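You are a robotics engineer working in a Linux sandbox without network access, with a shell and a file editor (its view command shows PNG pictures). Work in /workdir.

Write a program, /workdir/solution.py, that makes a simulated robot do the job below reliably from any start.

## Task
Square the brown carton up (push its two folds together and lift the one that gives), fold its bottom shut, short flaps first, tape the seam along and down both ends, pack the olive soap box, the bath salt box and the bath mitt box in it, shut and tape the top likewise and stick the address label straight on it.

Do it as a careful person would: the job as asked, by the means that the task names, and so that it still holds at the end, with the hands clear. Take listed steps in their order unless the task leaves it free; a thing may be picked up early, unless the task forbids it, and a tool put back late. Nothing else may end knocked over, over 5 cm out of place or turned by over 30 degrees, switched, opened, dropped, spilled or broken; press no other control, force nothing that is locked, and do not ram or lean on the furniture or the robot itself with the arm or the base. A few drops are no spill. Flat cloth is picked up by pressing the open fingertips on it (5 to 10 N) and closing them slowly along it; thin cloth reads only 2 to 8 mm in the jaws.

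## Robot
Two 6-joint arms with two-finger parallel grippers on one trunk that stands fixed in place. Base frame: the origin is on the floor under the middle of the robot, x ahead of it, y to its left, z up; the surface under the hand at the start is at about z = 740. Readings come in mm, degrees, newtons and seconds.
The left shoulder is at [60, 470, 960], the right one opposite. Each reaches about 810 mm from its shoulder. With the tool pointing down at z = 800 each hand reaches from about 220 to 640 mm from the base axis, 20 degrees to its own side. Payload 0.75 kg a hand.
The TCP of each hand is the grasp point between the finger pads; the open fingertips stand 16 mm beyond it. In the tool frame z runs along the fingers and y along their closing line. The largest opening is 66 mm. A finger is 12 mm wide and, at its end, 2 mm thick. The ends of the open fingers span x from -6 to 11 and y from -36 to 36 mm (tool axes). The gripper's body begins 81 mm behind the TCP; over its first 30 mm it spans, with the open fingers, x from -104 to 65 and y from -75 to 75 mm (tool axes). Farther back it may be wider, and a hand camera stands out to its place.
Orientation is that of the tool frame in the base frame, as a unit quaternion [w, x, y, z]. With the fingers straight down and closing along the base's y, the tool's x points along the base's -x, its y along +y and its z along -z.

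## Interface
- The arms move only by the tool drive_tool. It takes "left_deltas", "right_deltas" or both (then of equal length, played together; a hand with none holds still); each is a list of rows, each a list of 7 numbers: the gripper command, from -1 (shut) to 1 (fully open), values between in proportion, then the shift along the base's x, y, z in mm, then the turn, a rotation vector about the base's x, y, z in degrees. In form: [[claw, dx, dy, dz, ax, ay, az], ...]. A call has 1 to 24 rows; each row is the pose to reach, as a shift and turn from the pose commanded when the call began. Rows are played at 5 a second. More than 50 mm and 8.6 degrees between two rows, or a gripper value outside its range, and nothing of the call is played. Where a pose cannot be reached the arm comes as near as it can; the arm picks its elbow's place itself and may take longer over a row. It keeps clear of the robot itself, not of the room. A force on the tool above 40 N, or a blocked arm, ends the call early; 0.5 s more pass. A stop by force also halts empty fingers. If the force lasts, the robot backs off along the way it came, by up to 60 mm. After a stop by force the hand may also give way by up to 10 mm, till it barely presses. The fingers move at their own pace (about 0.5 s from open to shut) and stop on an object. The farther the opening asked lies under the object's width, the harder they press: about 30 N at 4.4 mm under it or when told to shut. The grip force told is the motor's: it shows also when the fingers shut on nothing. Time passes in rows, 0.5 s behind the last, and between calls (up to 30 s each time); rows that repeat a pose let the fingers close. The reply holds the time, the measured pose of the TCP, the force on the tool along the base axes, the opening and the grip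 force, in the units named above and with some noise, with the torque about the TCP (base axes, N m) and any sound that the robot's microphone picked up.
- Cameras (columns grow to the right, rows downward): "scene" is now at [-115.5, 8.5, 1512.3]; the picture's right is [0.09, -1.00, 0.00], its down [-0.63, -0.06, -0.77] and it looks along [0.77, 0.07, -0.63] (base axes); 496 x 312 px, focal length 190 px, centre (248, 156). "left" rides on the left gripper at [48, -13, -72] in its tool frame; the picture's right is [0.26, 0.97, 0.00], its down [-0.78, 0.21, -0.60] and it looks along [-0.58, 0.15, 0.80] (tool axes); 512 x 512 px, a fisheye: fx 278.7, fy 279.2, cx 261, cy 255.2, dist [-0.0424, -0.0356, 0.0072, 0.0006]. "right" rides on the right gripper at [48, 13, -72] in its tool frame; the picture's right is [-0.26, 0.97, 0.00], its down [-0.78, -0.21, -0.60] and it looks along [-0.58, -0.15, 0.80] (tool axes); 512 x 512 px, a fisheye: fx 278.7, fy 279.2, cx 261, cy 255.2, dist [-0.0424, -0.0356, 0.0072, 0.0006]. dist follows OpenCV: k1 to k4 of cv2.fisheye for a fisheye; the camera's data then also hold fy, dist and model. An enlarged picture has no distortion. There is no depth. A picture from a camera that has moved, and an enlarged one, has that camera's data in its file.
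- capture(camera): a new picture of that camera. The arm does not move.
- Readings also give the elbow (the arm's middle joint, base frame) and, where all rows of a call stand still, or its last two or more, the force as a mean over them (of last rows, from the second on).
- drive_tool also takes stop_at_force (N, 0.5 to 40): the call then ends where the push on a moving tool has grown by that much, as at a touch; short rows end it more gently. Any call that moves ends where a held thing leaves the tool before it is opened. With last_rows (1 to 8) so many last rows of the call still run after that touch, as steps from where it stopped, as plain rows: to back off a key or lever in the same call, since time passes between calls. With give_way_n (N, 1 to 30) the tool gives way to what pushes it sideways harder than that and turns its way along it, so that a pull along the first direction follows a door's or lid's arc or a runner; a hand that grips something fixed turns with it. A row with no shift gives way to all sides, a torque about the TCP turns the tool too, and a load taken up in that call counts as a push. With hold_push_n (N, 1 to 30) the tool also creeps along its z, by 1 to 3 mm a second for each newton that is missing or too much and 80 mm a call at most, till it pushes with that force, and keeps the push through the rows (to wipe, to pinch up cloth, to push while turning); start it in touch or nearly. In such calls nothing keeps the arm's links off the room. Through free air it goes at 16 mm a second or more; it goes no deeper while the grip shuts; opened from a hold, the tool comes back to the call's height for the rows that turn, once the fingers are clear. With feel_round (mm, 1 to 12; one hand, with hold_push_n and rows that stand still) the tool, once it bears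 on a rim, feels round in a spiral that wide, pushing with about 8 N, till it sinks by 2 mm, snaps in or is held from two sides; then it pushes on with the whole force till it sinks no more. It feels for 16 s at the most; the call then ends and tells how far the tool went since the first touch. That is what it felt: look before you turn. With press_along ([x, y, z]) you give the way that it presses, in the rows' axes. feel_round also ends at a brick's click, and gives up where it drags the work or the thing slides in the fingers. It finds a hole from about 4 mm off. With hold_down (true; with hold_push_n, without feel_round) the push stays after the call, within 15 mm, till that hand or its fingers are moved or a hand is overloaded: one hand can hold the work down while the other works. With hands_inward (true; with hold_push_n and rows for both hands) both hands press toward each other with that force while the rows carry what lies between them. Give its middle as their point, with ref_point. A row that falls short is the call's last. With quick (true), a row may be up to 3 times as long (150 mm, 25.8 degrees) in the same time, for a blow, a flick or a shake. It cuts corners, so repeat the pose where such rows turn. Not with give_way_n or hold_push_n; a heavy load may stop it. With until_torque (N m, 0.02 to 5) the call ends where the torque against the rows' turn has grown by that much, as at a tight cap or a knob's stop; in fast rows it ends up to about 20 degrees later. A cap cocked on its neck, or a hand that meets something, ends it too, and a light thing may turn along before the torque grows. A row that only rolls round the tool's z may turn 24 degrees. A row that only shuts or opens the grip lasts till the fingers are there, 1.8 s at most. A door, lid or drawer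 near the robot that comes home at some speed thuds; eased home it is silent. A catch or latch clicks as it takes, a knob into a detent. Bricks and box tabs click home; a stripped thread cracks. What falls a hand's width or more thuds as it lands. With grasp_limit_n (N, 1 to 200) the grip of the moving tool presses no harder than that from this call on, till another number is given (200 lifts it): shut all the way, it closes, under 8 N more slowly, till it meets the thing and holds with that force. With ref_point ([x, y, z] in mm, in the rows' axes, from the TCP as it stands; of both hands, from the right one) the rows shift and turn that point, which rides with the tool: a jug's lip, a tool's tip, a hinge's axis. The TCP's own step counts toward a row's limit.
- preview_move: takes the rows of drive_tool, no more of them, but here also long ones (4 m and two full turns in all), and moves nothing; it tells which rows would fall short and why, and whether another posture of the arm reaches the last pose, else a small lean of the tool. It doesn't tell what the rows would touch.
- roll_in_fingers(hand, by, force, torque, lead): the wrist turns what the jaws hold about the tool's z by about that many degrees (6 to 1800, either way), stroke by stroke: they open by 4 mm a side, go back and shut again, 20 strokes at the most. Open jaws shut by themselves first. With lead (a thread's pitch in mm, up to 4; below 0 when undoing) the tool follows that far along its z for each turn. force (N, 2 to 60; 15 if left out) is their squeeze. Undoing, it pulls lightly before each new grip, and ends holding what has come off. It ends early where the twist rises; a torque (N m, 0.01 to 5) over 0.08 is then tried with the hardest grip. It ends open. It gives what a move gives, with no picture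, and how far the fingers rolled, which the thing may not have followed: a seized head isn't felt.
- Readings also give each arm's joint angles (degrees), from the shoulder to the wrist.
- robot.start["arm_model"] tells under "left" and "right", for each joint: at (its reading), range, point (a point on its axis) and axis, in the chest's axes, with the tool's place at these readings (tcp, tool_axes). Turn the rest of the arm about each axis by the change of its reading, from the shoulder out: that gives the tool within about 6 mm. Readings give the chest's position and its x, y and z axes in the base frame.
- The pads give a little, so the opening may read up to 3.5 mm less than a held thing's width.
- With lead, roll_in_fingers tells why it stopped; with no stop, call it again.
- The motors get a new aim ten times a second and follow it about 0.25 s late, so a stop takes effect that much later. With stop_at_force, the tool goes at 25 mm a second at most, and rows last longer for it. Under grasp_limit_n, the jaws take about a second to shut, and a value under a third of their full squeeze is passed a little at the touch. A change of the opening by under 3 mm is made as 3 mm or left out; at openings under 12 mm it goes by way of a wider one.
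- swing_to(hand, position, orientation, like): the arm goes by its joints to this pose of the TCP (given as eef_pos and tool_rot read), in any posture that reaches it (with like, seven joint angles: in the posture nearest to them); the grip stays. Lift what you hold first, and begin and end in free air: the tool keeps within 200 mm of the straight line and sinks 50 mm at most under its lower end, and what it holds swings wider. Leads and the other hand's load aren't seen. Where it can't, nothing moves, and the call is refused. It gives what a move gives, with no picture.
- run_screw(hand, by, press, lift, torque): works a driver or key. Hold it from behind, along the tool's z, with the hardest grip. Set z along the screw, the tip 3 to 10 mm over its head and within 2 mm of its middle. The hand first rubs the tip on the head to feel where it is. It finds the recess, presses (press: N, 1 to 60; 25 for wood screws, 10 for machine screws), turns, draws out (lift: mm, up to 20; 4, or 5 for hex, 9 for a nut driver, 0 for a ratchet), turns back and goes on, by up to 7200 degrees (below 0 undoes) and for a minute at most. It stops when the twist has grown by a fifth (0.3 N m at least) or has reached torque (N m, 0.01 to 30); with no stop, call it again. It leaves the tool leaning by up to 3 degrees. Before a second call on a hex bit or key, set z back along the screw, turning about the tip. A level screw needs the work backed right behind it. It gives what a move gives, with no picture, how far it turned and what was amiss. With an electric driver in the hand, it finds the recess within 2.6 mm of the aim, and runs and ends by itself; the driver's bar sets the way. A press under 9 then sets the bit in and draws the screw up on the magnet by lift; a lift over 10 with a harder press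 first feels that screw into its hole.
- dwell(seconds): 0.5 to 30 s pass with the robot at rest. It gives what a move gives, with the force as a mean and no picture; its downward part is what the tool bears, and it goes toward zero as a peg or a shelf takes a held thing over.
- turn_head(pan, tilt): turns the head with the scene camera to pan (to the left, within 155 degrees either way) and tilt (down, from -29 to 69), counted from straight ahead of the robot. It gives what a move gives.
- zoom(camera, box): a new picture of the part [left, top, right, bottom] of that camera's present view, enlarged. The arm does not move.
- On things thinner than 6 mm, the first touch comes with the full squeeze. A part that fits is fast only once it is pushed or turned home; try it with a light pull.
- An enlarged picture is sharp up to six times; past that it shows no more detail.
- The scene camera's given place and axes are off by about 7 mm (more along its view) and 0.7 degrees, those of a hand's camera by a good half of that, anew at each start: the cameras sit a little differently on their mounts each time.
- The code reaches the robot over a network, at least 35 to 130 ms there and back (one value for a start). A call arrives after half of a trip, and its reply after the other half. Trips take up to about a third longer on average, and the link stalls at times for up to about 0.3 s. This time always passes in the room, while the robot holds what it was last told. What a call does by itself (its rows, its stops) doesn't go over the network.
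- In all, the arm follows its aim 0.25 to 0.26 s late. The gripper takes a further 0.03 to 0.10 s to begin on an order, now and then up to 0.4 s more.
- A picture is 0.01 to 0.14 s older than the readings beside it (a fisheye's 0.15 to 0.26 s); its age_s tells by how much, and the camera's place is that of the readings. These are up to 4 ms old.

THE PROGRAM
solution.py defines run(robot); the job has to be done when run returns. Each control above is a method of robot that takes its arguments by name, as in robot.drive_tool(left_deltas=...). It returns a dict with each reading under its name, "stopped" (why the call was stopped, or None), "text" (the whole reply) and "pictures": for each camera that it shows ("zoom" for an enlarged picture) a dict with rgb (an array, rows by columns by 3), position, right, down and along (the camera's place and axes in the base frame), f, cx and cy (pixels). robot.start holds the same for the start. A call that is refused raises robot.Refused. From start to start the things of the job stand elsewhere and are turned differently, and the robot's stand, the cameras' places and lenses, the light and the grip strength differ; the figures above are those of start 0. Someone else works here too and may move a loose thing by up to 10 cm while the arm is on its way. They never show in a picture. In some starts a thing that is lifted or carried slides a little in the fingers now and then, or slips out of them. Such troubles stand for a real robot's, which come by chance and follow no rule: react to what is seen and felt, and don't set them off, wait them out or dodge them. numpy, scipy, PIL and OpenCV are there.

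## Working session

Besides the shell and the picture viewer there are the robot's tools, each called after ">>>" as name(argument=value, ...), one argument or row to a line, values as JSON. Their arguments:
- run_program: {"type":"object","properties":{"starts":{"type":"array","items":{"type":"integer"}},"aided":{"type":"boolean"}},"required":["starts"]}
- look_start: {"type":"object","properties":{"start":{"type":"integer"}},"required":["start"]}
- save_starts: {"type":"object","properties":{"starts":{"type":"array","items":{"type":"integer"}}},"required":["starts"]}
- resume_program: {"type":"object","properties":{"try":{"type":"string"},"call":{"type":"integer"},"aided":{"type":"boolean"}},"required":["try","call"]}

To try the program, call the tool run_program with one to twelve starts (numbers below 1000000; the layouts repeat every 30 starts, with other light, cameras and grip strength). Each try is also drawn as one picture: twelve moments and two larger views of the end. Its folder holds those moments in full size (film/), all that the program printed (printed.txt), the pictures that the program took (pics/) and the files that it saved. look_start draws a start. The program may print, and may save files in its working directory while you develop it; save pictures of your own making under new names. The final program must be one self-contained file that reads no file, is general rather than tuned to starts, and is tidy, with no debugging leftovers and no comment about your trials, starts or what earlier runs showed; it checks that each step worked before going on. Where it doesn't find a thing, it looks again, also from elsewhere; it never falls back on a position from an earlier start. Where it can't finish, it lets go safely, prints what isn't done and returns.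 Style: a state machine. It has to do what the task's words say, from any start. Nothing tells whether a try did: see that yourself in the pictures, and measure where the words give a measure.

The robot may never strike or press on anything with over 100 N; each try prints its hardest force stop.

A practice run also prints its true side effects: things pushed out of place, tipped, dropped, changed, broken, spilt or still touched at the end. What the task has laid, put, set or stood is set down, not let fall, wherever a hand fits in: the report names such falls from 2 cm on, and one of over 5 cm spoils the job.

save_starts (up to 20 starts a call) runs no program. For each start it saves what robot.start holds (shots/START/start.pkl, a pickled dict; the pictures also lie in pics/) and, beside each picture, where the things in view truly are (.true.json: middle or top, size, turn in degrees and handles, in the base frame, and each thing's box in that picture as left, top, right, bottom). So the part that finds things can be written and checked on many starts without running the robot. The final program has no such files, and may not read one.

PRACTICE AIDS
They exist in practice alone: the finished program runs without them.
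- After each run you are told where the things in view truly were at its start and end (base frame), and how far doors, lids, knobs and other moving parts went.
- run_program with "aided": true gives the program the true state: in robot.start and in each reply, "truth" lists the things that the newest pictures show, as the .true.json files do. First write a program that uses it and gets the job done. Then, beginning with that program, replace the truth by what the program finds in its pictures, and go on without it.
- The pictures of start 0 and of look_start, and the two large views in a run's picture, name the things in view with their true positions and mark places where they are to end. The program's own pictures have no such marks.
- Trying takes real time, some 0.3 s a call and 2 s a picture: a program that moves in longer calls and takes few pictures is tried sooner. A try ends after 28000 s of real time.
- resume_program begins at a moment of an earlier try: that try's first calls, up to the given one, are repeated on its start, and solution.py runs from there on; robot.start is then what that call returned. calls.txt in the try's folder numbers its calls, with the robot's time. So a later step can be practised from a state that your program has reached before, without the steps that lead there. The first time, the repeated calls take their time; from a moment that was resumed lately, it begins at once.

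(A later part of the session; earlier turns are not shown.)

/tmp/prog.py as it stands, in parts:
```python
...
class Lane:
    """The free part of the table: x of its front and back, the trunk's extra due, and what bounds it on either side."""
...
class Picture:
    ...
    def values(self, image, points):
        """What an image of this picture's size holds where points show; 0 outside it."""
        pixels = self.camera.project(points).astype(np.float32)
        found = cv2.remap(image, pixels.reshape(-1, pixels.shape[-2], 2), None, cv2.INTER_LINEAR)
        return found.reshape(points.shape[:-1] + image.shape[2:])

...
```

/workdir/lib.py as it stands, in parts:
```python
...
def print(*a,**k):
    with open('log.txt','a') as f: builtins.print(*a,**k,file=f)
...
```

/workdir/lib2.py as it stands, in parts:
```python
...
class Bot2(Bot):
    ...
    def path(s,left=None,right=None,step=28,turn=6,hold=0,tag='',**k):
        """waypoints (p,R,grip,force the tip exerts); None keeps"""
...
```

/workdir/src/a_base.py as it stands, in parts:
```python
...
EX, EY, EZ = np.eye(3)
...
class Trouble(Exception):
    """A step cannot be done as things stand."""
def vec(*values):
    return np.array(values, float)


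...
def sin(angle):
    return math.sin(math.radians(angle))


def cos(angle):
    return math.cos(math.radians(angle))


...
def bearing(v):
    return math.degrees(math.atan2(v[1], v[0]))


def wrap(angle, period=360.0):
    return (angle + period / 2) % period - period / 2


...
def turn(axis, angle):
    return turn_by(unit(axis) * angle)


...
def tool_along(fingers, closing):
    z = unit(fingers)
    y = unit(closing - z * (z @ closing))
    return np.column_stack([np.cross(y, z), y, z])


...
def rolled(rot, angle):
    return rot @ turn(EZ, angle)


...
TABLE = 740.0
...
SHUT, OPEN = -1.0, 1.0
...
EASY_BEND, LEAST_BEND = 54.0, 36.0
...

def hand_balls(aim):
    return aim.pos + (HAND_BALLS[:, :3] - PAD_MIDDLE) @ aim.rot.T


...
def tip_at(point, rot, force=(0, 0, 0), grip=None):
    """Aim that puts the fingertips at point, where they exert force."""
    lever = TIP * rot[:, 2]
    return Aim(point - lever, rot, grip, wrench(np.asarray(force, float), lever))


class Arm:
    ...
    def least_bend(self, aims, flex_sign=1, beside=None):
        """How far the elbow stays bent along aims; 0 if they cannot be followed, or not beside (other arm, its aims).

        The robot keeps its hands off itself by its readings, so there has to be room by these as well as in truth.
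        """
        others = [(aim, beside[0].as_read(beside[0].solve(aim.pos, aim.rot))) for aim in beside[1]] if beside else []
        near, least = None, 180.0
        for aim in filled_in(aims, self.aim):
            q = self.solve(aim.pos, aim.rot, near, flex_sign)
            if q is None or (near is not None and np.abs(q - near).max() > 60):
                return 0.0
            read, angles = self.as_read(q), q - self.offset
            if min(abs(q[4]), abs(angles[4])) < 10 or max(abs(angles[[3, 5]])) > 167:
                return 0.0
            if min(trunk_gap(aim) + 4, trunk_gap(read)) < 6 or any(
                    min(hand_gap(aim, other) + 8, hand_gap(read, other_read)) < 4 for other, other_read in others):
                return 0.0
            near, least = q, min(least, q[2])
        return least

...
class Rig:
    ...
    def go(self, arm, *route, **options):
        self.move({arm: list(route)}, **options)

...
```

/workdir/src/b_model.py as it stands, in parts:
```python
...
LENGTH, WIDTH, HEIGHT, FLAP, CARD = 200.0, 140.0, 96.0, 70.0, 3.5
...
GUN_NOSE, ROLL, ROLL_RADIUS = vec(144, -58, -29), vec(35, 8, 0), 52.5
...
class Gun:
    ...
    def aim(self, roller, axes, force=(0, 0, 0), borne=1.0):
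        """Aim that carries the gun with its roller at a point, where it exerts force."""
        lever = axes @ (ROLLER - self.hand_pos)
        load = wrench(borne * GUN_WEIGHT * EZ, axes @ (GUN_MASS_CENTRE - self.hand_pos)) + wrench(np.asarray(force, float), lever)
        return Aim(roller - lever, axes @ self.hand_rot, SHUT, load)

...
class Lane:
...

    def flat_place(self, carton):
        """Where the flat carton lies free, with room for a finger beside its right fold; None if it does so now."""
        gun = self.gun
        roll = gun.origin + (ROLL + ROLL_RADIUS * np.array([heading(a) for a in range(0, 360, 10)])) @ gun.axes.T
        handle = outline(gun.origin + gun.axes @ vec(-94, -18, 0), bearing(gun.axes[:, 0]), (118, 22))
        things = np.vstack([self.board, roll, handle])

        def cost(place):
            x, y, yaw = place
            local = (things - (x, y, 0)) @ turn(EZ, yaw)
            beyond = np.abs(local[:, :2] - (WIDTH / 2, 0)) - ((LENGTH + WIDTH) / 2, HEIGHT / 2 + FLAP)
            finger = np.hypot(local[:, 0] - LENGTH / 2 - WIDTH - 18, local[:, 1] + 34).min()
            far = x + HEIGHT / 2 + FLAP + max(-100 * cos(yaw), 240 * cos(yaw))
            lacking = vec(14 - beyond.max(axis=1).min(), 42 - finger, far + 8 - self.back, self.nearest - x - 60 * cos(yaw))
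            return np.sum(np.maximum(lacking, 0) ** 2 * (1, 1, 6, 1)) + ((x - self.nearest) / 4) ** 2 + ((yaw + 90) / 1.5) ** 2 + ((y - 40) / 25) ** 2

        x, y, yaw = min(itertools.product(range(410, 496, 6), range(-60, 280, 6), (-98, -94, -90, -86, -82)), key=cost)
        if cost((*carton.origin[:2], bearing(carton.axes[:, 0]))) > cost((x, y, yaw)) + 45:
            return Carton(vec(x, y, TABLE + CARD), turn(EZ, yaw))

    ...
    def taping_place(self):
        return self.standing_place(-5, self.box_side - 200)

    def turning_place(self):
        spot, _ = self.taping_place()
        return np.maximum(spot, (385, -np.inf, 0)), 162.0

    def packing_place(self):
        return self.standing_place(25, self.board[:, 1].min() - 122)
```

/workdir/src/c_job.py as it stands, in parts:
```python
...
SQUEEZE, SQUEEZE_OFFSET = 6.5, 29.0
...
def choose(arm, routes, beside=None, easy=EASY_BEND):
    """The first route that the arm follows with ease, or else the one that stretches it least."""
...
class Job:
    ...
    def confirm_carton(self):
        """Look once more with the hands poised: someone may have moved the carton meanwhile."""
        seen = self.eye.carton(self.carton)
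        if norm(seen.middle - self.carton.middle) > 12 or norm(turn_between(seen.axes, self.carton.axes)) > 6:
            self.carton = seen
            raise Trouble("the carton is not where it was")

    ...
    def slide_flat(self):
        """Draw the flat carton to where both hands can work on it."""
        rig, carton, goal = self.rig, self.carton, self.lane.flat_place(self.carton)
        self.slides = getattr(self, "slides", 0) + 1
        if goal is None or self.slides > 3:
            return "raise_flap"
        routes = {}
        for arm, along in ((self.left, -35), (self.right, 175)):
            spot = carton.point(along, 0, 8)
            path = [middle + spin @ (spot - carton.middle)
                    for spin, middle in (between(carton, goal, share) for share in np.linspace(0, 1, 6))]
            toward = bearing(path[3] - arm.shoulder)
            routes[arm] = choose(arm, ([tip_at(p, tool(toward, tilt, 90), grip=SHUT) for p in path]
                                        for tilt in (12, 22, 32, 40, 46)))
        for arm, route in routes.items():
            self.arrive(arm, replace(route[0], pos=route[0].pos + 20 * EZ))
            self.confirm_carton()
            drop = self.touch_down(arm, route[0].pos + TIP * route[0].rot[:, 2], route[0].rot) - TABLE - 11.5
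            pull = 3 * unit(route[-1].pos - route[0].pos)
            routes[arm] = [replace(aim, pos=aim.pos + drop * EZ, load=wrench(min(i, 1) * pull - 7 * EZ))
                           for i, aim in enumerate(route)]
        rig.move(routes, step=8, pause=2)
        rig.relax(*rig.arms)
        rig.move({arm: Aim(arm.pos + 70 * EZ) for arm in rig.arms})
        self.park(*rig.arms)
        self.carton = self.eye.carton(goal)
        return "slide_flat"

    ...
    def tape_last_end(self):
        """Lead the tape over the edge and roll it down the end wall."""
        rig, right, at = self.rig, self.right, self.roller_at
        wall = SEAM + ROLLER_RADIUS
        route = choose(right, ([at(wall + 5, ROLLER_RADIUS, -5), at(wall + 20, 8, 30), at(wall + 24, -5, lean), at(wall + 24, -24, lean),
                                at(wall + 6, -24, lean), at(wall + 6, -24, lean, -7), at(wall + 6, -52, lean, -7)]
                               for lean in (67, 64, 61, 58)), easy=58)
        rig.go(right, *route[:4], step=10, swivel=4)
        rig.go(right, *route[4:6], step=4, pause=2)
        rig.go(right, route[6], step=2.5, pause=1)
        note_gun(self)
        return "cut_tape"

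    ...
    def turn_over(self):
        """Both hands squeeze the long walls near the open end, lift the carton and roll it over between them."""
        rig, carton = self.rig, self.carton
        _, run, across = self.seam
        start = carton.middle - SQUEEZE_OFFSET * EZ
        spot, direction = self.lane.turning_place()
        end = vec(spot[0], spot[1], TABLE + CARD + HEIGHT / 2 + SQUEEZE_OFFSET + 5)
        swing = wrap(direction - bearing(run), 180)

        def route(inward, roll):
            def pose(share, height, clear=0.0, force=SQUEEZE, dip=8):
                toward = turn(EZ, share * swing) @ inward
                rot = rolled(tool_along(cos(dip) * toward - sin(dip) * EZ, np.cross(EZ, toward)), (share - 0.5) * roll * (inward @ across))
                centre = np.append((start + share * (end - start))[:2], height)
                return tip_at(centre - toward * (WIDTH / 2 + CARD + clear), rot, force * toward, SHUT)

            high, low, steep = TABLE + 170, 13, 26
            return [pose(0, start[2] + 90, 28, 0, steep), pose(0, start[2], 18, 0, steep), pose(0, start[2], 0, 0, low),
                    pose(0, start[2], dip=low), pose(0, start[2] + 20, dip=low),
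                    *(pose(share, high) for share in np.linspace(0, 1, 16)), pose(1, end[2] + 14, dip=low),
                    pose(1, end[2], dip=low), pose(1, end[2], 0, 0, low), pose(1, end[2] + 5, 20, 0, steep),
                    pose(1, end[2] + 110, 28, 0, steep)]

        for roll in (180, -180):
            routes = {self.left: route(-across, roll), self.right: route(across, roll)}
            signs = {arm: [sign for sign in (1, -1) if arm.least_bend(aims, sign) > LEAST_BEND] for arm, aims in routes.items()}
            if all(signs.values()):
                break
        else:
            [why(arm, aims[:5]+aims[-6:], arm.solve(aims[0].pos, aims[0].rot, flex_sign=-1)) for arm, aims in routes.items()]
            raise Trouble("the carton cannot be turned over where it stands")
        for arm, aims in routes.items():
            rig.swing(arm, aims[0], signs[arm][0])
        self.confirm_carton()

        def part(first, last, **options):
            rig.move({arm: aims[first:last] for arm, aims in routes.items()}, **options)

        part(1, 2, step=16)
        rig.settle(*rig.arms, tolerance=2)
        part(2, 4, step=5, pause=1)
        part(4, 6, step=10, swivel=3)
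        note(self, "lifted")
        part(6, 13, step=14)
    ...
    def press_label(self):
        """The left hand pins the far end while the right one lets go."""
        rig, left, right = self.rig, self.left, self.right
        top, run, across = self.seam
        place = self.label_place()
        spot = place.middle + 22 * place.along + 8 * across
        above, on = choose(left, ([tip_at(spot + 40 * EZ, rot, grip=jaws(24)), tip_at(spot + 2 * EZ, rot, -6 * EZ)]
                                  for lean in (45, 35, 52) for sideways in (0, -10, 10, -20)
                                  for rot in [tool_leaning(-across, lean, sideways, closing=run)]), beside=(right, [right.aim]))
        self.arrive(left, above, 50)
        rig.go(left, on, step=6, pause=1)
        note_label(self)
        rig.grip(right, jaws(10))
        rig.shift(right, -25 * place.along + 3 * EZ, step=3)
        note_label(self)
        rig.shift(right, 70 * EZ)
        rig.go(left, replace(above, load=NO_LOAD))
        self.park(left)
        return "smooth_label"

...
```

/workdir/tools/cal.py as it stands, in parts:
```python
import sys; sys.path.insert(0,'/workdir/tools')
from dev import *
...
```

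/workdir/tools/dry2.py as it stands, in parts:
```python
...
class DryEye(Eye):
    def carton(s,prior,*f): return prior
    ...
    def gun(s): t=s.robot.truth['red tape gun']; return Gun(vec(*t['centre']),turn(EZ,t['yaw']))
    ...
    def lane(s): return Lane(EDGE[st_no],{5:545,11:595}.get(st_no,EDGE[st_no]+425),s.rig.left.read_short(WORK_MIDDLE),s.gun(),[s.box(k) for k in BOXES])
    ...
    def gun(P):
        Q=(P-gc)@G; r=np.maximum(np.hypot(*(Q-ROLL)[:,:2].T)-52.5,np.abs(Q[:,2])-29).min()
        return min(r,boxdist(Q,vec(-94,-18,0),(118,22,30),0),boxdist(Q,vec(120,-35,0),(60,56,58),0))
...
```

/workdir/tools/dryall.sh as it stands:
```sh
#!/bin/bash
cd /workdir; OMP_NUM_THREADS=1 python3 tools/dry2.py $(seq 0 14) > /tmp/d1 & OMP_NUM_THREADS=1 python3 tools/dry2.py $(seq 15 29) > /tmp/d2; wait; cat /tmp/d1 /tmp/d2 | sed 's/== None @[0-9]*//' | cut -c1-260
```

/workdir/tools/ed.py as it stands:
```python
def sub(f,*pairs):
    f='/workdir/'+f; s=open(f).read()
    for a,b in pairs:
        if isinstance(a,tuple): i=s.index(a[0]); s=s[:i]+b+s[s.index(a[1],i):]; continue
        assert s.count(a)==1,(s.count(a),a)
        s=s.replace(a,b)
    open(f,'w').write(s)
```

```bash
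cd /workdir; cat > /tmp/e.py <<'E'
import sys; sys.path.insert(0,'/workdir/tools')
from ed import sub
sub('src/a_base.py',
("""

def hand_balls(aim):""","""HAND_CORNERS = np.array([(x, side * y, z) for x, y in ((-104, 22), (-28, 66), (28, 66), (65, 26)) for side in (-1, 1) for z in (-81, -100, -120)])


def hand_balls(aim):"""))
sub('src/b_model.py',
("""    def flat_place(self, carton):""","""    def room(self, aims):
        \"\"\"How near to the boxes and the tape gun a hand's body comes at these aims.\"\"\"
        points = np.vstack([aim.pos + HAND_CORNERS @ aim.rot.T for aim in aims])
        gaps = [np.abs((points - box.top) @ turn(EZ, box.yaw)) - vec(*box.kind.size[:2], 0) / 2 for box in self.boxes]
        for gap, box in zip(gaps, self.boxes):
            gap[:, 2] = points[:, 2] - box.top[2]
        local = (points - self.gun.origin) @ self.gun.axes
        gaps += [np.abs(local - (-94, -18, 0)) - (59, 11, 15),
                 np.column_stack([np.hypot(*(local - ROLL)[:, :2].T) - ROLL_RADIUS, local[:, 2] - 29])]
        return min(gap.max(axis=1).min() for gap in gaps)

    def flat_place(self, carton):"""),
("self.box_side - 200)","self.box_side - 212)"),
(("    def turning_place(self):","    def packing_place"),"""    def turning_places(self):
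        spot, _ = self.taping_place()
        changes = sorted(itertools.product((0, 15, 30, -15), (0, -12, 12, -24, 24, -36), (0, 9, -9, 18)), key=norm)
        return [(vec(max(spot[0], 385) + dx, spot[1] + dy, TABLE), 162.0 + angle) for dx, dy, angle in changes]

"""))
sub('src/c_job.py',
(("""        rig, carton = self.rig, self.carton
        _, run, across = self.seam
        start =""","""        self.confirm_carton()

        def part"""),"""        rig, carton = self.rig, self.carton
        _, run, across = self.seam
        start, high = carton.middle - SQUEEZE_OFFSET * EZ, TABLE + 170

        def route(inward, spot, swing, roll):
            def pose(share, height, clear=0.0, force=SQUEEZE, dip=8):
                toward = turn(EZ, share * swing) @ inward
                rot = rolled(tool_along(cos(dip) * toward - sin(dip) * EZ, np.cross(EZ, toward)), (share - 0.5) * roll * (inward @ across))
                centre = np.append((start + share * (spot - start))[:2], height)
                return tip_at(centre - toward * (WIDTH / 2 + CARD + clear), rot, force * toward, SHUT)

            up, down, low, steep = start[2], TABLE + CARD + HEIGHT / 2 + SQUEEZE_OFFSET + 5, 13, 26
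            return [pose(0, up + 90, 28, 0, steep), pose(0, up, 18, 0, steep), pose(0, up, 0, 0, low), pose(0, up, dip=low),
                    pose(0, up + 20, dip=low), *(pose(share, high) for share in np.linspace(0, 1, 16)),
                    pose(1, down + 14, dip=low), pose(1, down, dip=low), pose(1, down, 0, 0, low),
                    pose(1, down + 5, 20, 0, steep), pose(1, down + 110, 28, 0, steep)]

        def plans():
            for least_room in (12, 5, -3):
                for (spot, direction), roll in itertools.product(self.lane.turning_places(), (180, -180)):
                    swing = wrap(direction - bearing(run), 180)
                    routes = {self.left: route(-across, spot, swing, roll), self.right: route(across, spot, swing, roll)}
                    if min(self.lane.room(aims[-4:-1]) for aims in routes.values()) > least_room:
                        signs = {arm: next((sign for sign in (1, -1) if arm.least_bend(aims, sign) > LEAST_BEND), 0)
                                 for arm, aims in routes.items()}
                        if all(signs.values()):
                            yield spot, swing, routes, signs
            raise Trouble("the carton cannot be turned over where it stands")

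        spot, swing, routes, signs = next(plans())
        print("  turn to", spot, swing + bearing(run), [round(self.lane.room(aims[1:4])) for aims in routes.values()], [round(self.lane.room(aims[-4:-1])) for aims in routes.values()])
        for arm, aims in routes.items():
            rig.swing(arm, aims[0], signs[arm])
"""))
E
python3 /tmp/e.py; for n in 3 8 9 11 12 16 25; do OFF=1 V=1 U=draw_near python3 tools/dry2.py $n | grep -E "turn to|!!" | tr '\n' ';'; echo; done
```

```text
!! open_carton gap7;!! square gap5;  turn to [385.  -5. 740.] 171.0 [19, 85] [21, 69];
!! take_gun G>feed4;!! return_gun G>feed4;  turn to [406.  -58.1 740. ] 153.0 [22, 45] [16, 47];
  turn to [385.  -46.8 740. ] 162.0 [19, 45] [18, 47];!! turn_over l>soap9;
!! open_carton r>gun9;!! square gap7;  turn to [385.  -29.9 740. ] 162.0 [9, 54] [18, 35];!! turn_over l>mitt2;
!! open_carton gap7 r>gun9;!! square gap5;  turn to [385. -17. 740.] 162.0 [15, 45] [12, 38];!! turn_over l>mitt8;
  turn to [385.  -5. 740.] 171.0 [19, 68] [15, 65];!! turn_over l>mitt4;
  turn to [388. -38. 740.] 153.0 [24, 110] [16, 92];
```

```bash
cd /workdir; OFF=1 V=1 NR=2 NL=7 python3 tools/dry2.py 14 | tail -22;  OFF=1 V=1 NR=3 NL=7 python3 tools/dry2.py 22 | tail -12
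```

```text
  grip {'left_force': [0.1, -0.1, -0.7], 'left_finger_force': 0.1, 'right_force': [-0.1, -0.6, -0.3], 'right_finger_force': 0.1}
== hold_flaps @304
== tape_first_end @307
  rise -0.0
== tape_seam @312
== tape_last_end @319
offset [ 0.   0.2  0.3 -2.6  3.4 -2.4]
   r (299,62,1051) (66,13,94,-7,13,14) gap 222 236 None
   r (180,126,1040) (91,25,80,-68,44,51) gap 173 178 None
   r (89,176,946) (104,53,57,-86,68,38) gap 44 42 None
   r (89,176,927) (104,55,58,-87,68,40) gap 25 23 None
   r (105,167,927) (103,52,63,-88,67,43) gap 25 23 None
   r (105,167,927) (103,52,63,-88,67,43) gap 25 23 None
   r (105,167,899) (103,55,63,-90,66,46) gap -3 -5 None
   r (299,62,1051) (66,13,94,-7,13,14) gap 222 236 None
   r (180,126,1040) (91,25,80,-68,44,51) gap 173 178 None
   r (94,173,955) (104,51,59,-85,67,40) gap 56 54 None
   r (94,173,936) (104,52,60,-85,66,42) gap 37 35 None
   r (110,164,936) (102,50,65,-87,65,45) gap 37 35 None
   r (110,164,936) (102,50,65,-87,65,45) gap 37 35 None
   r (110,164,908) (102,53,65,-89,65,48) gap 9 6 None
!! Trouble("the work is out of the right arm's reach") ['step:1179', 'tape_last_end:1620', 'choose:105', 'choose:1151']
(50, 10, 90) -1 (33, 10, 90) 1
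!! take_label gap7
== lay_label @343
== press_label @346
offset [-2.  -0.4 -0.4 -1.9  1.9 -4.3]
   l (389,-10,894) (42,44,67,49,67,84) gap 188 175 [(2, -25)]
   l (389,-10,856) (42,47,68,50,64,80) gap 172 158 [(4, -22)]
   l (391,-11,894) (41,53,49,46,83,90) gap 204 190 [(16, -12)]
   l (391,-11,856) (41,56,51,47,79,87) gap 188 173 [(16, -12)]
   l (386,-9,894) (43,37,80,53,52,78) gap 171 159 [(-11, -37)]
   l (386,-9,856) (43,40,81,57,49,73) gap 155 142 [(-7, -31)]
!! Trouble("the work is out of the left arm's reach") ['step:1179', 'press_label:1838', 'choose:105', 'choose:1151']
```

```bash
cd /workdir; cat > /tmp/e.py <<'E'
import sys; sys.path.insert(0,'/workdir/tools')
from ed import sub
sub('src/a_base.py',("abs(angles[4])) < 10 or","abs(angles[4])) < 7 or"))
sub('src/c_job.py',("for lean in (45, 35, 52) for sideways in (0, -10, 10, -20)","for lean in (45, 35, 52, 58) for sideways in (0, -10, 10, -20, -28)"),
("""        route = choose(right, ([at(wall + 5, ROLLER_RADIUS, -5), at(wall + 20, 8, 30),""","""        route = choose(right, ([at(wall + 20, 8, 30),"""),
("""        rig.go(right, *route[:4], step=10, swivel=4)
        rig.go(right, *route[4:6], step=4, pause=2)
        rig.go(right, route[6], step=2.5, pause=1)""","""        rig.go(right, at(wall + 5, ROLLER_RADIUS, -5), *route[:3], step=10, swivel=4)
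        rig.go(right, *route[3:5], step=4, pause=2)
        rig.go(right, route[5], step=2.5, pause=1)"""),
("for least_room in (12, 5, -3):","for least_room in (18, 10, 2):"))
E
python3 /tmp/e.py; time OFF=1 tools/dryall.sh
```

```text
0   raise_flap r>table6;  open_carton gap7;  square gap5;  take_gun gap4;  return_gun gap4;  fold_short_flaps r>gun8;  take_gun gap4;  return_gun gap4;  press_label gap7;
1 
2 
3   open_carton gap7;  square gap5;  press_label gap7;
4   fold_short_flaps r>gun8;
5 == raise_flap @35  slide_flat C>leaf-4;  slide_flat C>leaf-4;  Trouble("the work is out of the left arm's reach") ['step:1179', 'raise_flap:1282', 'choose:105', 'choose:1151'];
6   open_carton gap7;  square gap5;  take_gun gap1;  return_gun gap1;  take_gun gap1;  return_gun gap1;  press_label gap7;
7   take_gun r>carton10;  fold_short_flaps r>gun8;
8   take_gun G>feed4;  return_gun G>feed4;  take_gun G>feed4;  return_gun G>feed4;  press_label l47;
9   turn_over l>soap9;  press_label gap7;
10   raise_flap r>table6;  take_gun gap4;  return_gun gap5;  fold_short_flaps r>gun8;  take_gun gap4;  return_gun gap5;  press_label gap7;
11   open_carton r>gun9;  square gap7;  turn_over l>mitt2;
12   open_carton gap7 r>gun9;  square gap5;
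13   open_carton gap7;  square gap5;  press_label gap7;
14   open_carton r>gun9;  press_label gap7;
15   press_label gap7;
16   press_label gap7;
17   open_carton gap7;  square gap5;  pack l>salt9;
18   return_gun r>carton8;  turn_over r>gun8;  fold_short_flaps r>gun8;  press_label gap7;
19   press_label gap7;
20 
21   open_carton gap7;  square gap5;  tape_last_end r53;  turn_over r>gun8;  fold_short_flaps r>gun8;  take_label gap7;
22 == press_label @346  fold_short_flaps r>gun8;  take_label gap7;  Trouble("the work is out of the left arm's reach") ['step:1179', 'press_label:1838', 'choose:105', 'choose:1151'];
23   press_label gap7;
24   open_carton gap7;  square gap5;  take_gun r54;  tape_last_end r53;  cut_tape r54;  pack l>salt8;  fold_short_flaps r>gun0;  smooth_label r48;
25 
26 
27   open_carton gap7;  square gap5;  take_gun r53;  tape_last_end r53;  cut_tape r53;  fold_short_flaps r>gun0;  smooth_label r48;
28   open_carton r>gun9;
29   open_carton r>gun6;  fold_short_flaps r>gun9;  press_label gap7;
real	1m26.327s
user	2m44.835s
sys	0m1.972s
```

```bash
cd /workdir; OFF=1 V=1 NR=20 NL=1 python3 tools/dry2.py 22 | tail -44 | awk 'NR<=3 || NR%2==1' | cut -c1-120; OFF=1 V=1 U=draw_near python3 tools/dry2.py 11 | grep -E "near l|turn to"|tail -12
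```

```text
== lay_label @343
== press_label @346
offset [-2.  -0.4 -0.4 -1.9  1.9 -4.3]
   l (389,-10,856) (42,47,68,50,64,80) gap 172 158 [(4, -22)]
   l (391,-11,856) (41,56,51,47,79,87) gap 188 173 [(16, -12)]
   l (386,-9,856) (43,40,81,57,49,73) gap 155 142 [(-7, -31)]
   l (393,-13,856) None gap 203 False False
   l (395,-14,855) None gap 215 False False
   l (388,-12,858) (45,46,64,38,64,91) gap 171 156 [(-7, -35)]
   l (390,-13,858) (44,56,46,37,82,95) gap 187 171 [(6, -23)]
   l (385,-10,858) (46,39,78,41,48,87) gap 154 140 [(-18, -44)]
   l (392,-15,857) None gap 202 False False
   l (394,-16,857) None gap 213 False False
   l (390,-9,855) (40,48,70,59,65,73) gap 172 159 [(12, -14)]
   l (392,-10,855) (39,57,53,54,79,81) gap 188 174 [(23, -4)]
   l (387,-7,855) (41,42,83,67,52,65) gap 155 143 [(1, -22)]
   l (394,-12,854) (39,72,23,53,98,93) gap 204 189 [(35, 7)]
   l (395,-13,854) None gap 215 False False
   l (390,-8,853) (38,50,71,65,67,68) gap 172 159 [(18, -6)]
   l (392,-9,853) (38,58,55,60,80,76) gap 188 175 [(29, 3)]
   l (387,-7,853) (40,44,83,75,55,58) gap 155 143 [(7, -15)]
   l (394,-11,853) (38,72,26,58,97,88) gap 204 190 [(41, 14)]
   l (396,-13,852) None gap 215 False False
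  turn to [385.  -29.9 740. ] 162.0 [9, 54] [18, 35]
   near l>mitt 2 tip (406,50,829) pt (452,197,812)
   near l>mitt 4 tip (404,47,829) pt (449,192,803)
```

```bash
cd /workdir; cat > /tmp/e.py <<'E'
import sys; sys.path.insert(0,'/workdir/tools')
from ed import sub
sub('src/c_job.py',("for lean in (45, 35, 52, 58) for sideways in (0, -10, 10, -20, -28)","for lean in (45, 35, 52, 58, 64) for sideways in (0, -7, -13, 7, -19)"))
sub('src/b_model.py',("self.box_side - 212)","self.box_side - 220)"))
E
python3 /tmp/e.py; OFF=1 python3 tools/dry2.py 8 9 11 22 25 & OFF=1 SEED=1 python3 tools/dry2.py 8 9 11 22 25; wait; cat solution.py
```

```text
8 == None @360  take_gun G>feed4;  return_gun G>feed4;  take_gun G>feed4;  return_gun G>feed4;
9 == None @360  open_carton gap7;  square gap5;  press_label gap7;
11 == None @360  open_carton r>gun7;  turn_over l>mitt7;  press_label gap7;
22 == None @360  open_carton gap7;  square gap7;  fold_short_flaps r>gun8;
25 == None @362
8 == None @360  take_gun G>feed4;  return_gun G>feed4;  take_gun G>feed4;  return_gun G>feed4;
9 == None @360  press_label gap7;
11 == None @360  open_carton r>gun9;  square gap7;  turn_over l>mitt7;
22 == None @360  fold_short_flaps r>gun8;  take_label gap7;
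25 == None @362
import sys; sys.path.insert(0,'/workdir')
from dev import *
def run(robot): go(robot)
```

>>> run_program(
  starts=[1,9,12,38,54,59],
  aided=true,
)

```text
start 1: the program ran to its end; ended at 283 s after 174 calls; force stops 0; side effects: none; picture: runs/075_start1/film.png
truly, at the start (base frame, mm): brown carton middle [513.0, 124.0, 742.0], turned -95.0 degrees; olive soap box middle [603.0, 348.0, 776.0], turned 19.0 degrees; brown carton inside top [472.0, 128.0, 813.0], turned -95.0 degrees; bath salt box middle [616.0, 435.0, 781.0], turned 19.0 degrees; bath mitt box middle [558.0, 497.0, 779.0], turned 19.0 degrees; address label middle [478.0, -431.0, 815.0], turned -99.0 degrees; brown carton back bottom flap middle [417.0, -7.0, 751.0], turned to 0.0 degrees (shut 90.0, open 0.0); brown carton front bottom flap middle [430.0, 132.0, 742.0], turned to 0.0 degrees (shut 90.0, open 0.0); brown carton back wall middle [500.0, -15.0, 751.0], turned to 178.0 degrees (shut 90.0, open 0.0); brown carton left bottom flap middle [437.0, 161.0, 748.0], turned to 0.0 degrees (shut 90.0, open 0.0); brown carton left wall middle [516.0, 154.0, 748.0], turned to 2.0 degrees (shut 90.0, open 0.0); brown carton back top flap middle [584.0, -23.0, 751.0], turned to 0.0 degrees (shut 90.0, open 0.0); red tape gun middle [531.0, -242.0, 769.0], turned -1.0 degrees; brown carton front top flap middle [597.0, 116.0, 742.0], turned to 0.0 degrees (shut 90.0, open 0.0)
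truly, at the end (base frame, mm): brown carton middle [530.0, 87.0, 742.0], turned -126.0 degrees; olive soap box middle [603.0, 348.0, 776.0], turned 19.0 degrees; brown carton inside top [495.0, 112.0, 813.0], turned -126.0 degrees; bath salt box middle [616.0, 435.0, 781.0], turned 19.0 degrees; bath mitt box middle [558.0, 497.0, 779.0], turned 19.0 degrees; address label middle [478.0, -431.0, 815.0], turned -99.0 degrees
truly, parts that move: brown carton back bottom flap turns from 90 (shut) to 0 (open) degrees: 0 at the start, -83.1 to 0.6 on the way, -38.8 at the end; brown carton front bottom flap turns from 90 (shut) to 0 (open) degrees: 0 at the start, -0.1 to 0.9 on the way, -0 at the end; brown carton back wall turns from 90 (shut) to 0 (open) degrees: 178 at the start, 45 to 178 on the way, 89.2 at the end; brown carton left bottom flap turns from 90 (shut) to 0 (open) degrees: 0 at the start, 0 to 0 on the way, 0 at the end; brown carton left wall turns from 90 (shut) to 0 (open) degrees: 2 at the start, 2 to 135 on the way, 90.8 at the end; brown carton back top flap turns from 90 (shut) to 0 (open) degrees: 0 at the start, 0 to 0 on the way, 0 at the end; brown carton front top flap turns from 90 (shut) to 0 (open) degrees: 0 at the start, 0 to 1.1 on the way, 1.1 at the end; brown carton left top flap turns from 90 (shut) to 0 (open) degrees: 0 at the start, 0 to 0 on the way, 0 at the end

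start 9: the program ran to its end; ended at 220 s after 161 calls; force stops 0; side effects: parcel front bottom is still touched; picture: runs/075_start9/film.png
truly, at the start (base frame, mm): olive soap box middle [493.0, 191.0, 776.0], turned -11.0 degrees; brown carton inside top [414.0, -46.0, 813.0], turned -72.0 degrees; bath salt box middle [547.0, 260.0, 781.0], turned -11.0 degrees; bath mitt box middle [527.0, 344.0, 779.0], turned -11.0 degrees; address label middle [462.0, -558.0, 815.0], turned -67.0 degrees; brown carton back bottom flap middle [417.0, -192.0, 751.0], turned to 0.0 degrees (shut 90.0, open 0.0); brown carton front bottom flap middle [374.0, -59.0, 742.0], turned to 0.0 degrees (shut 90.0, open 0.0); brown carton left bottom flap middle [369.0, -29.0, 748.0], turned to 0.0 degrees (shut 90.0, open 0.0); brown carton back wall middle [497.0, -166.0, 751.0], turned to 178.0 degrees (shut 90.0, open 0.0); brown carton left wall middle [445.0, -4.0, 748.0], turned to 2.0 degrees (shut 90.0, open 0.0); red tape gun middle [433.0, -336.0, 769.0], turned -14.0 degrees; brown carton back top flap middle [577.0, -141.0, 751.0], turned to 0.0 degrees (shut 90.0, open 0.0); brown carton left top flap middle [521.0, 20.0, 748.0], turned to 0.0 degrees (shut 90.0, open 0.0); brown carton front top flap middle [534.0, -8.0, 742.0], turned to 0.0 degrees (shut 90.0, open 0.0)
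truly, at the end (base frame, mm): brown carton middle [454.0, -49.0, 742.0], turned -89.0 degrees; olive soap box middle [493.0, 191.0, 776.0], turned -11.0 degrees; brown carton inside top [411.0, -50.0, 813.0], turned -89.0 degrees; bath salt box middle [547.0, 261.0, 781.0], turned -11.0 degrees; bath mitt box middle [527.0, 344.0, 779.0], turned -11.0 degrees; address label middle [462.0, -558.0, 815.0], turned -67.0 degrees; brown carton front bottom flap middle [370.0, -50.0, 742.0], turned to -0.0 degrees (shut 90.0, open 0.0); brown carton left bottom flap middle [373.0, -7.0, 784.0], turned to -0.1 degrees (shut 90.0, open 0.0); brown carton left wall middle [453.0, -6.0, 784.0], turned to 34.0 degrees (shut 90.0, open 0.0); brown carton back bottom flap middle [379.0, -166.0, 846.0], turned to -39.2 degrees (shut 90.0, open 0.0); brown carton right bottom flap middle [375.0, -209.0, 781.0], turned to -0.1 degrees (shut 90.0, open 0.0); brown carton back wall middle [455.0, -165.0, 824.0], turned to 146.0 degrees (shut 90.0, open 0.0); brown carton right wall middle [455.0, -209.0, 781.0], turned to 34.0 degrees (shut 90.0, open 0.0); brown carton front top flap middle [537.0, -49.0, 742.0], turned to 0.8 degrees (shut 90.0, open 0.0); brown carton left top flap middle [533.0, -6.0, 784.0], turned to 0.0 degrees (shut 90.0, open 0.0); brown carton back top flap middle [539.0, -165.0, 824.0], turned to 0.0 degrees (shut 90.0, open 0.0)
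truly, parts that move: brown carton back bottom flap turns from 90 (shut) to 0 (open) degrees: 0 at the start, -82.7 to 0 on the way, -39.2 at the end; brown carton front bottom flap turns from 90 (shut) to 0 (open) degrees: 0 at the start, -0.1 to 0 on the way, -0 at the end; brown carton left bottom flap turns from 90 (shut) to 0 (open) degrees: 0 at the start, -0.1 to 0 on the way, -0.1 at the end; brown carton back wall turns from 90 (shut) to 0 (open) degrees: 178 at the start, 79.9 to 178 on the way, 146 at the end; brown carton left wall turns from 90 (shut) to 0 (open) degrees: 2 at the start, 2 to 100.1 on the way, 34 at the end; brown carton back top flap turns from 90 (shut) to 0 (open) degrees: 0 at the start, 0 to 0 on the way, 0 at the end; brown carton left top flap turns from 90 (shut) to 0 (open) degrees: 0 at the start, 0 to 0 on the way, 0 at the end; brown carton front top flap turns from 90 (shut) to 0 (open) degrees: 0 at the start, 0 to 0.8 on the way, 0.8 at the end

start 12: the program ran to its end; ended at 382 s after 235 calls; force stops 0; side effects: none; picture: runs/075_start12/film.png
truly, at the start (base frame, mm): brown carton middle [385.0, 28.0, 742.0], turned -84.0 degrees; olive soap box middle [571.0, 327.0, 776.0], turned 115.0 degrees; brown carton inside top [343.0, 24.0, 813.0], turned -84.0 degrees; bath salt box middle [484.0, 330.0, 781.0], turned 115.0 degrees; bath mitt box middle [428.0, 266.0, 779.0], turned 115.0 degrees; address label middle [405.0, -483.0, 815.0], turned -67.0 degrees; brown carton back bottom flap middle [317.0, -120.0, 751.0], turned to 0.0 degrees (shut 90.0, open 0.0); brown carton back wall middle [400.0, -111.0, 751.0], turned to 178.0 degrees (shut 90.0, open 0.0); brown carton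 front bottom flap middle [302.0, 19.0, 742.0], turned to 0.0 degrees (shut 90.0, open 0.0); brown carton left bottom flap middle [302.0, 49.0, 748.0], turned to 0.0 degrees (shut 90.0, open 0.0); brown carton left wall middle [382.0, 58.0, 748.0], turned to 2.0 degrees (shut 90.0, open 0.0); brown carton back top flap middle [484.0, -102.0, 751.0], turned to 0.0 degrees (shut 90.0, open 0.0); brown carton front top flap middle [468.0, 38.0, 742.0], turned to 0.0 degrees (shut 90.0, open 0.0); brown carton left top flap middle [461.0, 67.0, 748.0], turned to 0.0 degrees (shut 90.0, open 0.0); red tape gun middle [446.0, -283.0, 769.0], turned -7.0 degrees; gift board middle [492.0, 312.0, 744.0], turned 115.0 degrees
truly, at the end (base frame, mm): brown carton middle [318.0, -150.0, 859.0], turned -12.0 degrees; olive soap box middle [571.0, 327.0, 776.0], turned 115.0 degrees; brown carton inside top [333.0, -80.0, 901.0], turned -12.0 degrees; bath salt box middle [484.0, 330.0, 781.0], turned 115.0 degrees; bath mitt box middle [400.0, 263.0, 779.0], turned 82.0 degrees; address label middle [405.0, -483.0, 815.0], turned -67.0 degrees; red tape gun middle [446.0, -283.0, 769.0], turned -7.0 degrees; brown carton front top flap middle [318.0, -149.0, 775.0], turned to 1.3 degrees (shut 90.0, open 0.0); brown carton front bottom flap middle [318.0, -149.0, 943.0], turned to 1.4 degrees (shut 90.0, open 0.0); label feeder middle [440.0, -468.0, 777.0], turned -67.0 degrees; brown carton right top flap middle [433.0, -101.0, 779.0], turned to 0.0 degrees (shut 90.0, open 0.0); brown carton right wall middle [433.0, -101.0, 859.0], turned to 89.4 degrees (shut 90.0, open 0.0); brown carton right bottom flap middle [401.0, -94.0, 918.0], turned to 64.8 degrees (shut 90.0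, open 0.0); brown carton left top flap middle [234.0, -59.0, 779.0], turned to 0.8 degrees (shut 90.0, open 0.0); brown carton left wall middle [234.0, -59.0, 859.0], turned to 89.4 degrees (shut 90.0, open 0.0); brown carton left bottom flap middle [264.0, -66.0, 920.0], turned to 61.3 degrees (shut 90.0, open 0.0)
truly, parts that move: brown carton back bottom flap turns from 90 (shut) to 0 (open) degrees: 0 at the start, -86.6 to 0.6 on the way, -33.2 at the end; brown carton back wall turns from 90 (shut) to 0 (open) degrees: 178 at the start, 45 to 178 on the way, 90.6 at the end; brown carton front bottom flap turns from 90 (shut) to 0 (open) degrees: 0 at the start, -7.4 to 6.3 on the way, 1.4 at the end; brown carton left bottom flap turns from 90 (shut) to 0 (open) degrees: 0 at the start, 0 to 121 on the way, 61.3 at the end; brown carton left wall turns from 90 (shut) to 0 (open) degrees: 2 at the start, 2 to 135 on the way, 89.4 at the end; brown carton back top flap turns from 90 (shut) to 0 (open) degrees: 0 at the start, 0 to 2.3 on the way, 0.9 at the end; brown carton front top flap turns from 90 (shut) to 0 (open) degrees: 0 at the start, -1.4 to 1.3 on the way, 1.3 at the end; brown carton left top flap turns from 90 (shut) to 0 (open) degrees: 0 at the start, 0 to 0.8 on the way, 0.8 at the end

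start 38: the program ran to its end; ended at 379 s after 238 calls; force stops 0; side effects: none; picture: runs/075_start38/film.png
truly, at the start (base frame, mm): olive soap box middle [567.0, 254.0, 776.0], turned 110.0 degrees; brown carton inside top [475.0, -2.0, 813.0], turned -108.0 degrees; bath salt box middle [480.0, 266.0, 781.0], turned 110.0 degrees; bath mitt box middle [419.0, 206.0, 779.0], turned 110.0 degrees; address label middle [525.0, -557.0, 815.0], turned -70.0 degrees; brown carton back bottom flap middle [392.0, -122.0, 751.0], turned to 0.0 degrees (shut 90.0, open 0.0); brown carton back wall middle [472.0, -148.0, 751.0], turned to 178.0 degrees (shut 90.0, open 0.0); gift board middle [487.0, 247.0, 744.0], turned 110.0 degrees; brown carton front bottom flap middle [435.0, 11.0, 742.0], turned to 0.0 degrees (shut 90.0, open 0.0); brown carton left bottom flap middle [448.0, 38.0, 748.0], turned to 0.0 degrees (shut 90.0, open 0.0); brown carton back top flap middle [551.0, -174.0, 751.0], turned to 0.0 degrees (shut 90.0, open 0.0); brown carton left wall middle [524.0, 14.0, 748.0], turned to 2.0 degrees (shut 90.0, open 0.0); brown carton front top flap middle [594.0, -41.0, 742.0], turned to 0.0 degrees (shut 90.0, open 0.0); brown carton left top flap middle [600.0, -11.0, 748.0], turned to 0.0 degrees (shut 90.0, open 0.0); red tape gun middle [489.0, -354.0, 769.0], turned -11.0 degrees
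truly, at the end (base frame, mm): brown carton middle [348.0, -127.0, 859.0], turned -28.0 degrees; olive soap box middle [567.0, 254.0, 776.0], turned 110.0 degrees; brown carton inside top [383.0, -64.0, 901.0], turned -28.0 degrees; bath salt box middle [480.0, 266.0, 781.0], turned 110.0 degrees; bath mitt box middle [419.0, 206.0, 779.0], turned 110.0 degrees; address label middle [525.0, -557.0, 815.0], turned -70.0 degrees; red tape gun middle [489.0, -354.0, 769.0], turned -11.0 degrees; brown carton front top flap middle [348.0, -127.0, 775.0], turned to -0.1 degrees (shut 90.0, open 0.0); brown carton right top flap middle [473.0, -113.0, 779.0], turned to -0.0 degrees (shut 90.0, open 0.0); label feeder middle [561.0, -544.0, 777.0], turned -70.0 degrees; brown carton right wall middle [473.0, -112.0, 859.0], turned to 89.6 degrees (shut 90.0, open 0.0); brown carton right bottom flap middle [441.0, -95.0, 905.0], turned to 87.2 degrees (shut 90.0, open 0.0); brown carton front bottom flap middle [362.0, -102.0, 929.0], turned to 52.4 degrees (shut 90.0, open 0.0); brown carton left bottom flap middle [325.0, -33.0, 905.0], turned to 87.2 degrees (shut 90.0, open 0.0); brown carton back bottom flap middle [404.0, -26.0, 929.0], turned to 52.1 degrees (shut 90.0, open 0.0); brown carton back top flap middle [417.0, -2.0, 775.0], turned to 1.7 degrees (shut 90.0, open 0.0)
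truly, parts that move: brown carton back bottom flap turns from 90 (shut) to 0 (open) degrees: 0 at the start, -84.6 to 90.3 on the way, 52.1 at the end; brown carton back wall turns from 90 (shut) to 0 (open) degrees: 178 at the start, 45 to 178 on the way, 90.4 at the end; brown carton front bottom flap turns from 90 (shut) to 0 (open) degrees: 0 at the start, -1.5 to 90.5 on the way, 52.4 at the end; brown carton left bottom flap turns from 90 (shut) to 0 (open) degrees: 0 at the start, 0 to 123.9 on the way, 87.2 at the end; brown carton back top flap turns from 90 (shut) to 0 (open) degrees: 0 at the start, -0.2 to 3.2 on the way, 1.7 at the end; brown carton left wall turns from 90 (shut) to 0 (open) degrees: 2 at the start, 2 to 135 on the way, 89.6 at the end; brown carton front top flap turns from 90 (shut) to 0 (open) degrees: 0 at the start, -1.7 to 1.7 on the way, -0.1 at the end; brown carton left top flap turns from 90 (shut) to 0 (open) degrees: 0 at the start, 0 to 0 on the way, 0 at the end

start 54: the program ran to its end; ended at 398 s after 239 calls; force stops 0; side effects: none; picture: runs/075_start54/film.png
truly, at the start (base frame, mm): olive soap box middle [650.0, 460.0, 776.0], turned 102.0 degrees; brown carton inside top [473.0, 196.0, 813.0], turned -135.0 degrees; bath salt box middle [565.0, 483.0, 781.0], turned 102.0 degrees; bath mitt box middle [496.0, 433.0, 779.0], turned 102.0 degrees; address label middle [517.0, -326.0, 815.0], turned -109.0 degrees; brown carton back wall middle [405.0, 67.0, 751.0], turned to 178.0 degrees (shut 90.0, open 0.0); brown carton back top flap middle [464.0, 8.0, 751.0], turned to 0.0 degrees (shut 90.0, open 0.0); brown carton back bottom flap middle [345.0, 126.0, 751.0], turned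 to 0.0 degrees (shut 90.0, open 0.0); red tape gun middle [494.0, -141.0, 769.0], turned 7.0 degrees; gift board middle [569.0, 463.0, 744.0], turned 102.0 degrees; brown carton front top flap middle [563.0, 107.0, 742.0], turned to 0.0 degrees (shut 90.0, open 0.0); brown carton front bottom flap middle [444.0, 225.0, 742.0], turned to 0.0 degrees (shut 90.0, open 0.0); brown carton left bottom flap middle [467.0, 244.0, 748.0], turned to 0.0 degrees (shut 90.0, open 0.0); brown carton left wall middle [524.0, 188.0, 748.0], turned to 2.0 degrees (shut 90.0, open 0.0); brown carton left top flap middle [581.0, 131.0, 748.0], turned to 0.0 degrees (shut 90.0, open 0.0); label feeder middle [553.0, -338.0, 777.0], turned -109.0 degrees
truly, at the end (base frame, mm): brown carton middle [434.0, 20.0, 742.0], turned 32.0 degrees; olive soap box middle [650.0, 460.0, 776.0], turned 102.0 degrees; brown carton inside top [456.0, -16.0, 813.0], turned 32.0 degrees; bath salt box middle [565.0, 483.0, 781.0], turned 102.0 degrees; bath mitt box middle [496.0, 433.0, 779.0], turned 102.0 degrees; address label middle [517.0, -326.0, 815.0], turned -109.0 degrees; brown carton left bottom flap middle [433.0, -75.0, 794.0], turned to -0.8 degrees (shut 90.0, open 0.0); red tape gun middle [496.0, -142.0, 769.0], turned 5.0 degrees; brown carton front bottom flap middle [478.0, -51.0, 742.0], turned to 0.9 degrees (shut 90.0, open 0.0); brown carton left wall middle [391.0, -7.0, 793.0], turned to 43.7 degrees (shut 90.0, open 0.0); label feeder middle [553.0, -338.0, 777.0], turned -109.0 degrees; brown carton left top flap middle [349.0, 61.0, 793.0], turned to 0.1 degrees (shut 90.0, open 0.0); brown carton back bottom flap middle [562.0, 7.0, 860.0], turned to -30.1 degrees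 (shut 90.0, open 0.0); brown carton front top flap middle [390.0, 91.0, 742.0], turned to 0.9 degrees (shut 90.0, open 0.0); brown carton back wall middle [520.0, 74.0, 842.0], turned to 136.3 degrees (shut 90.0, open 0.0); brown carton right bottom flap middle [605.0, 33.0, 791.0], turned to 0.7 degrees (shut 90.0, open 0.0)
truly, parts that move: brown carton back wall turns from 90 (shut) to 0 (open) degrees: 178 at the start, 45 to 178 on the way, 136.3 at the end; brown carton back top flap turns from 90 (shut) to 0 (open) degrees: 0 at the start, -0.4 to 0 on the way, -0.2 at the end; brown carton back bottom flap turns from 90 (shut) to 0 (open) degrees: 0 at the start, -63.1 to 0.6 on the way, -30.1 at the end; brown carton front top flap turns from 90 (shut) to 0 (open) degrees: 0 at the start, 0 to 1.3 on the way, 0.9 at the end; brown carton front bottom flap turns from 90 (shut) to 0 (open) degrees: 0 at the start, -1.5 to 1.5 on the way, 0.9 at the end; brown carton left bottom flap turns from 90 (shut) to 0 (open) degrees: 0 at the start, -1 to 1.7 on the way, -0.8 at the end; brown carton left wall turns from 90 (shut) to 0 (open) degrees: 2 at the start, 2 to 135 on the way, 43.7 at the end; brown carton left top flap turns from 90 (shut) to 0 (open) degrees: 0 at the start, 0 to 0.1 on the way, 0.1 at the end

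start 59: the program ran to its end; ended at 392 s after 227 calls; force stops 0; side effects: none; picture: runs/075_start59/film.png
truly, at the start (base frame, mm): brown carton middle [415.0, 122.0, 742.0], turned -91.0 degrees; olive soap box middle [494.0, 328.0, 776.0], turned 69.0 degrees; brown carton inside top [373.0, 123.0, 813.0], turned -91.0 degrees; bath salt box middle [435.0, 394.0, 781.0], turned 69.0 degrees; bath mitt box middle [350.0, 389.0, 779.0], turned 69.0 degrees; address label middle [449.0, -388.0, 815.0], turned -80.0 degrees; brown carton back bottom flap middle [328.0, -16.0, 751.0], turned to 0.0 degrees (shut 90.0, open 0.0); brown carton back wall middle [412.0, -18.0, 751.0], turned to 178.0 degrees (shut 90.0, open 0.0); brown carton front bottom flap middle [332.0, 124.0, 742.0], turned to 0.0 degrees (shut 90.0, open 0.0); brown carton left bottom flap middle [336.0, 154.0, 748.0], turned to 0.0 degrees (shut 90.0, open 0.0); brown carton back top flap middle [496.0, -20.0, 751.0], turned to 0.0 degrees (shut 90.0, open 0.0); brown carton left wall middle [416.0, 152.0, 748.0], turned to 2.0 degrees (shut 90.0, open 0.0); brown carton front top flap middle [499.0, 120.0, 742.0], turned to 0.0 degrees (shut 90.0, open 0.0); brown carton left top flap middle [496.0, 150.0, 748.0], turned to 0.0 degrees (shut 90.0, open 0.0); red tape gun middle [427.0, -205.0, 769.0], turned 12.0 degrees; gift board middle [428.0, 375.0, 744.0], turned 69.0 degrees
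truly, at the end (base frame, mm): brown carton middle [320.0, -64.0, 859.0], turned -32.0 degrees; olive soap box middle [494.0, 329.0, 776.0], turned 69.0 degrees; bath salt box middle [435.0, 394.0, 781.0], turned 69.0 degrees; bath mitt box middle [350.0, 389.0, 779.0], turned 69.0 degrees; address label middle [449.0, -388.0, 815.0], turned -80.0 degrees; red tape gun middle [427.0, -205.0, 769.0], turned 12.0 degrees; brown carton front top flap middle [320.0, -63.0, 775.0], turned to 0.5 degrees (shut 90.0, open 0.0); label feeder middle [486.0, -381.0, 777.0], turned -80.0 degrees; brown carton right top flap middle [447.0, -59.0, 779.0], turned to -0.0 degrees (shut 90.0, open 0.0); brown carton right wall middle [447.0, -59.0, 859.0], turned to 87.7 degrees (shut 90.0, open 0.0); brown carton front bottom flap middle [335.0, -40.0, 929.0], turned to 52.7 degrees (shut 90.0, open 0.0); brown carton right bottom flap middle [417.0, -39.0, 904.0], turned to 88.6 degrees (shut 90.0, open 0.0); brown carton left bottom flap middle [304.0, 30.0, 904.0], turned to 88.6 degrees (shut 90.0, open 0.0); brown carton left top flap middle [274.0, 50.0, 779.0], turned to 0.0 degrees (shut 90.0, open 0.0); brown carton back bottom flap middle [386.0, 31.0, 929.0], turned to 52.6 degrees (shut 90.0, open 0.0); brown carton back top flap middle [401.0, 54.0, 775.0], turned to 0.9 degrees (shut 90.0, open 0.0)
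truly, parts that move: brown carton back bottom flap turns from 90 (shut) to 0 (open) degrees: 0 at the start, -82.4 to 90.3 on the way, 52.6 at the end; brown carton back wall turns from 90 (shut) to 0 (open) degrees: 178 at the start, 45 to 178 on the way, 92.3 at the end; brown carton front bottom flap turns from 90 (shut) to 0 (open) degrees: 0 at the start, -1.5 to 90.8 on the way, 52.7 at the end; brown carton left bottom flap turns from 90 (shut) to 0 (open) degrees: 0 at the start, 0 to 121.5 on the way, 88.6 at the end; brown carton back top flap turns from 90 (shut) to 0 (open) degrees: 0 at the start, -0.2 to 1.9 on the way, 0.9 at the end; brown carton left wall turns from 90 (shut) to 0 (open) degrees: 2 at the start, 2 to 135 on the way, 87.7 at the end; brown carton front top flap turns from 90 (shut) to 0 (open) degrees: 0 at the start, -0.9 to 1.2 on the way, 0.5 at the end; brown carton left top flap turns from 90 (shut) to 0 (open) degrees: 0 at the start, 0 to 0 on the way, 0 at the end
```

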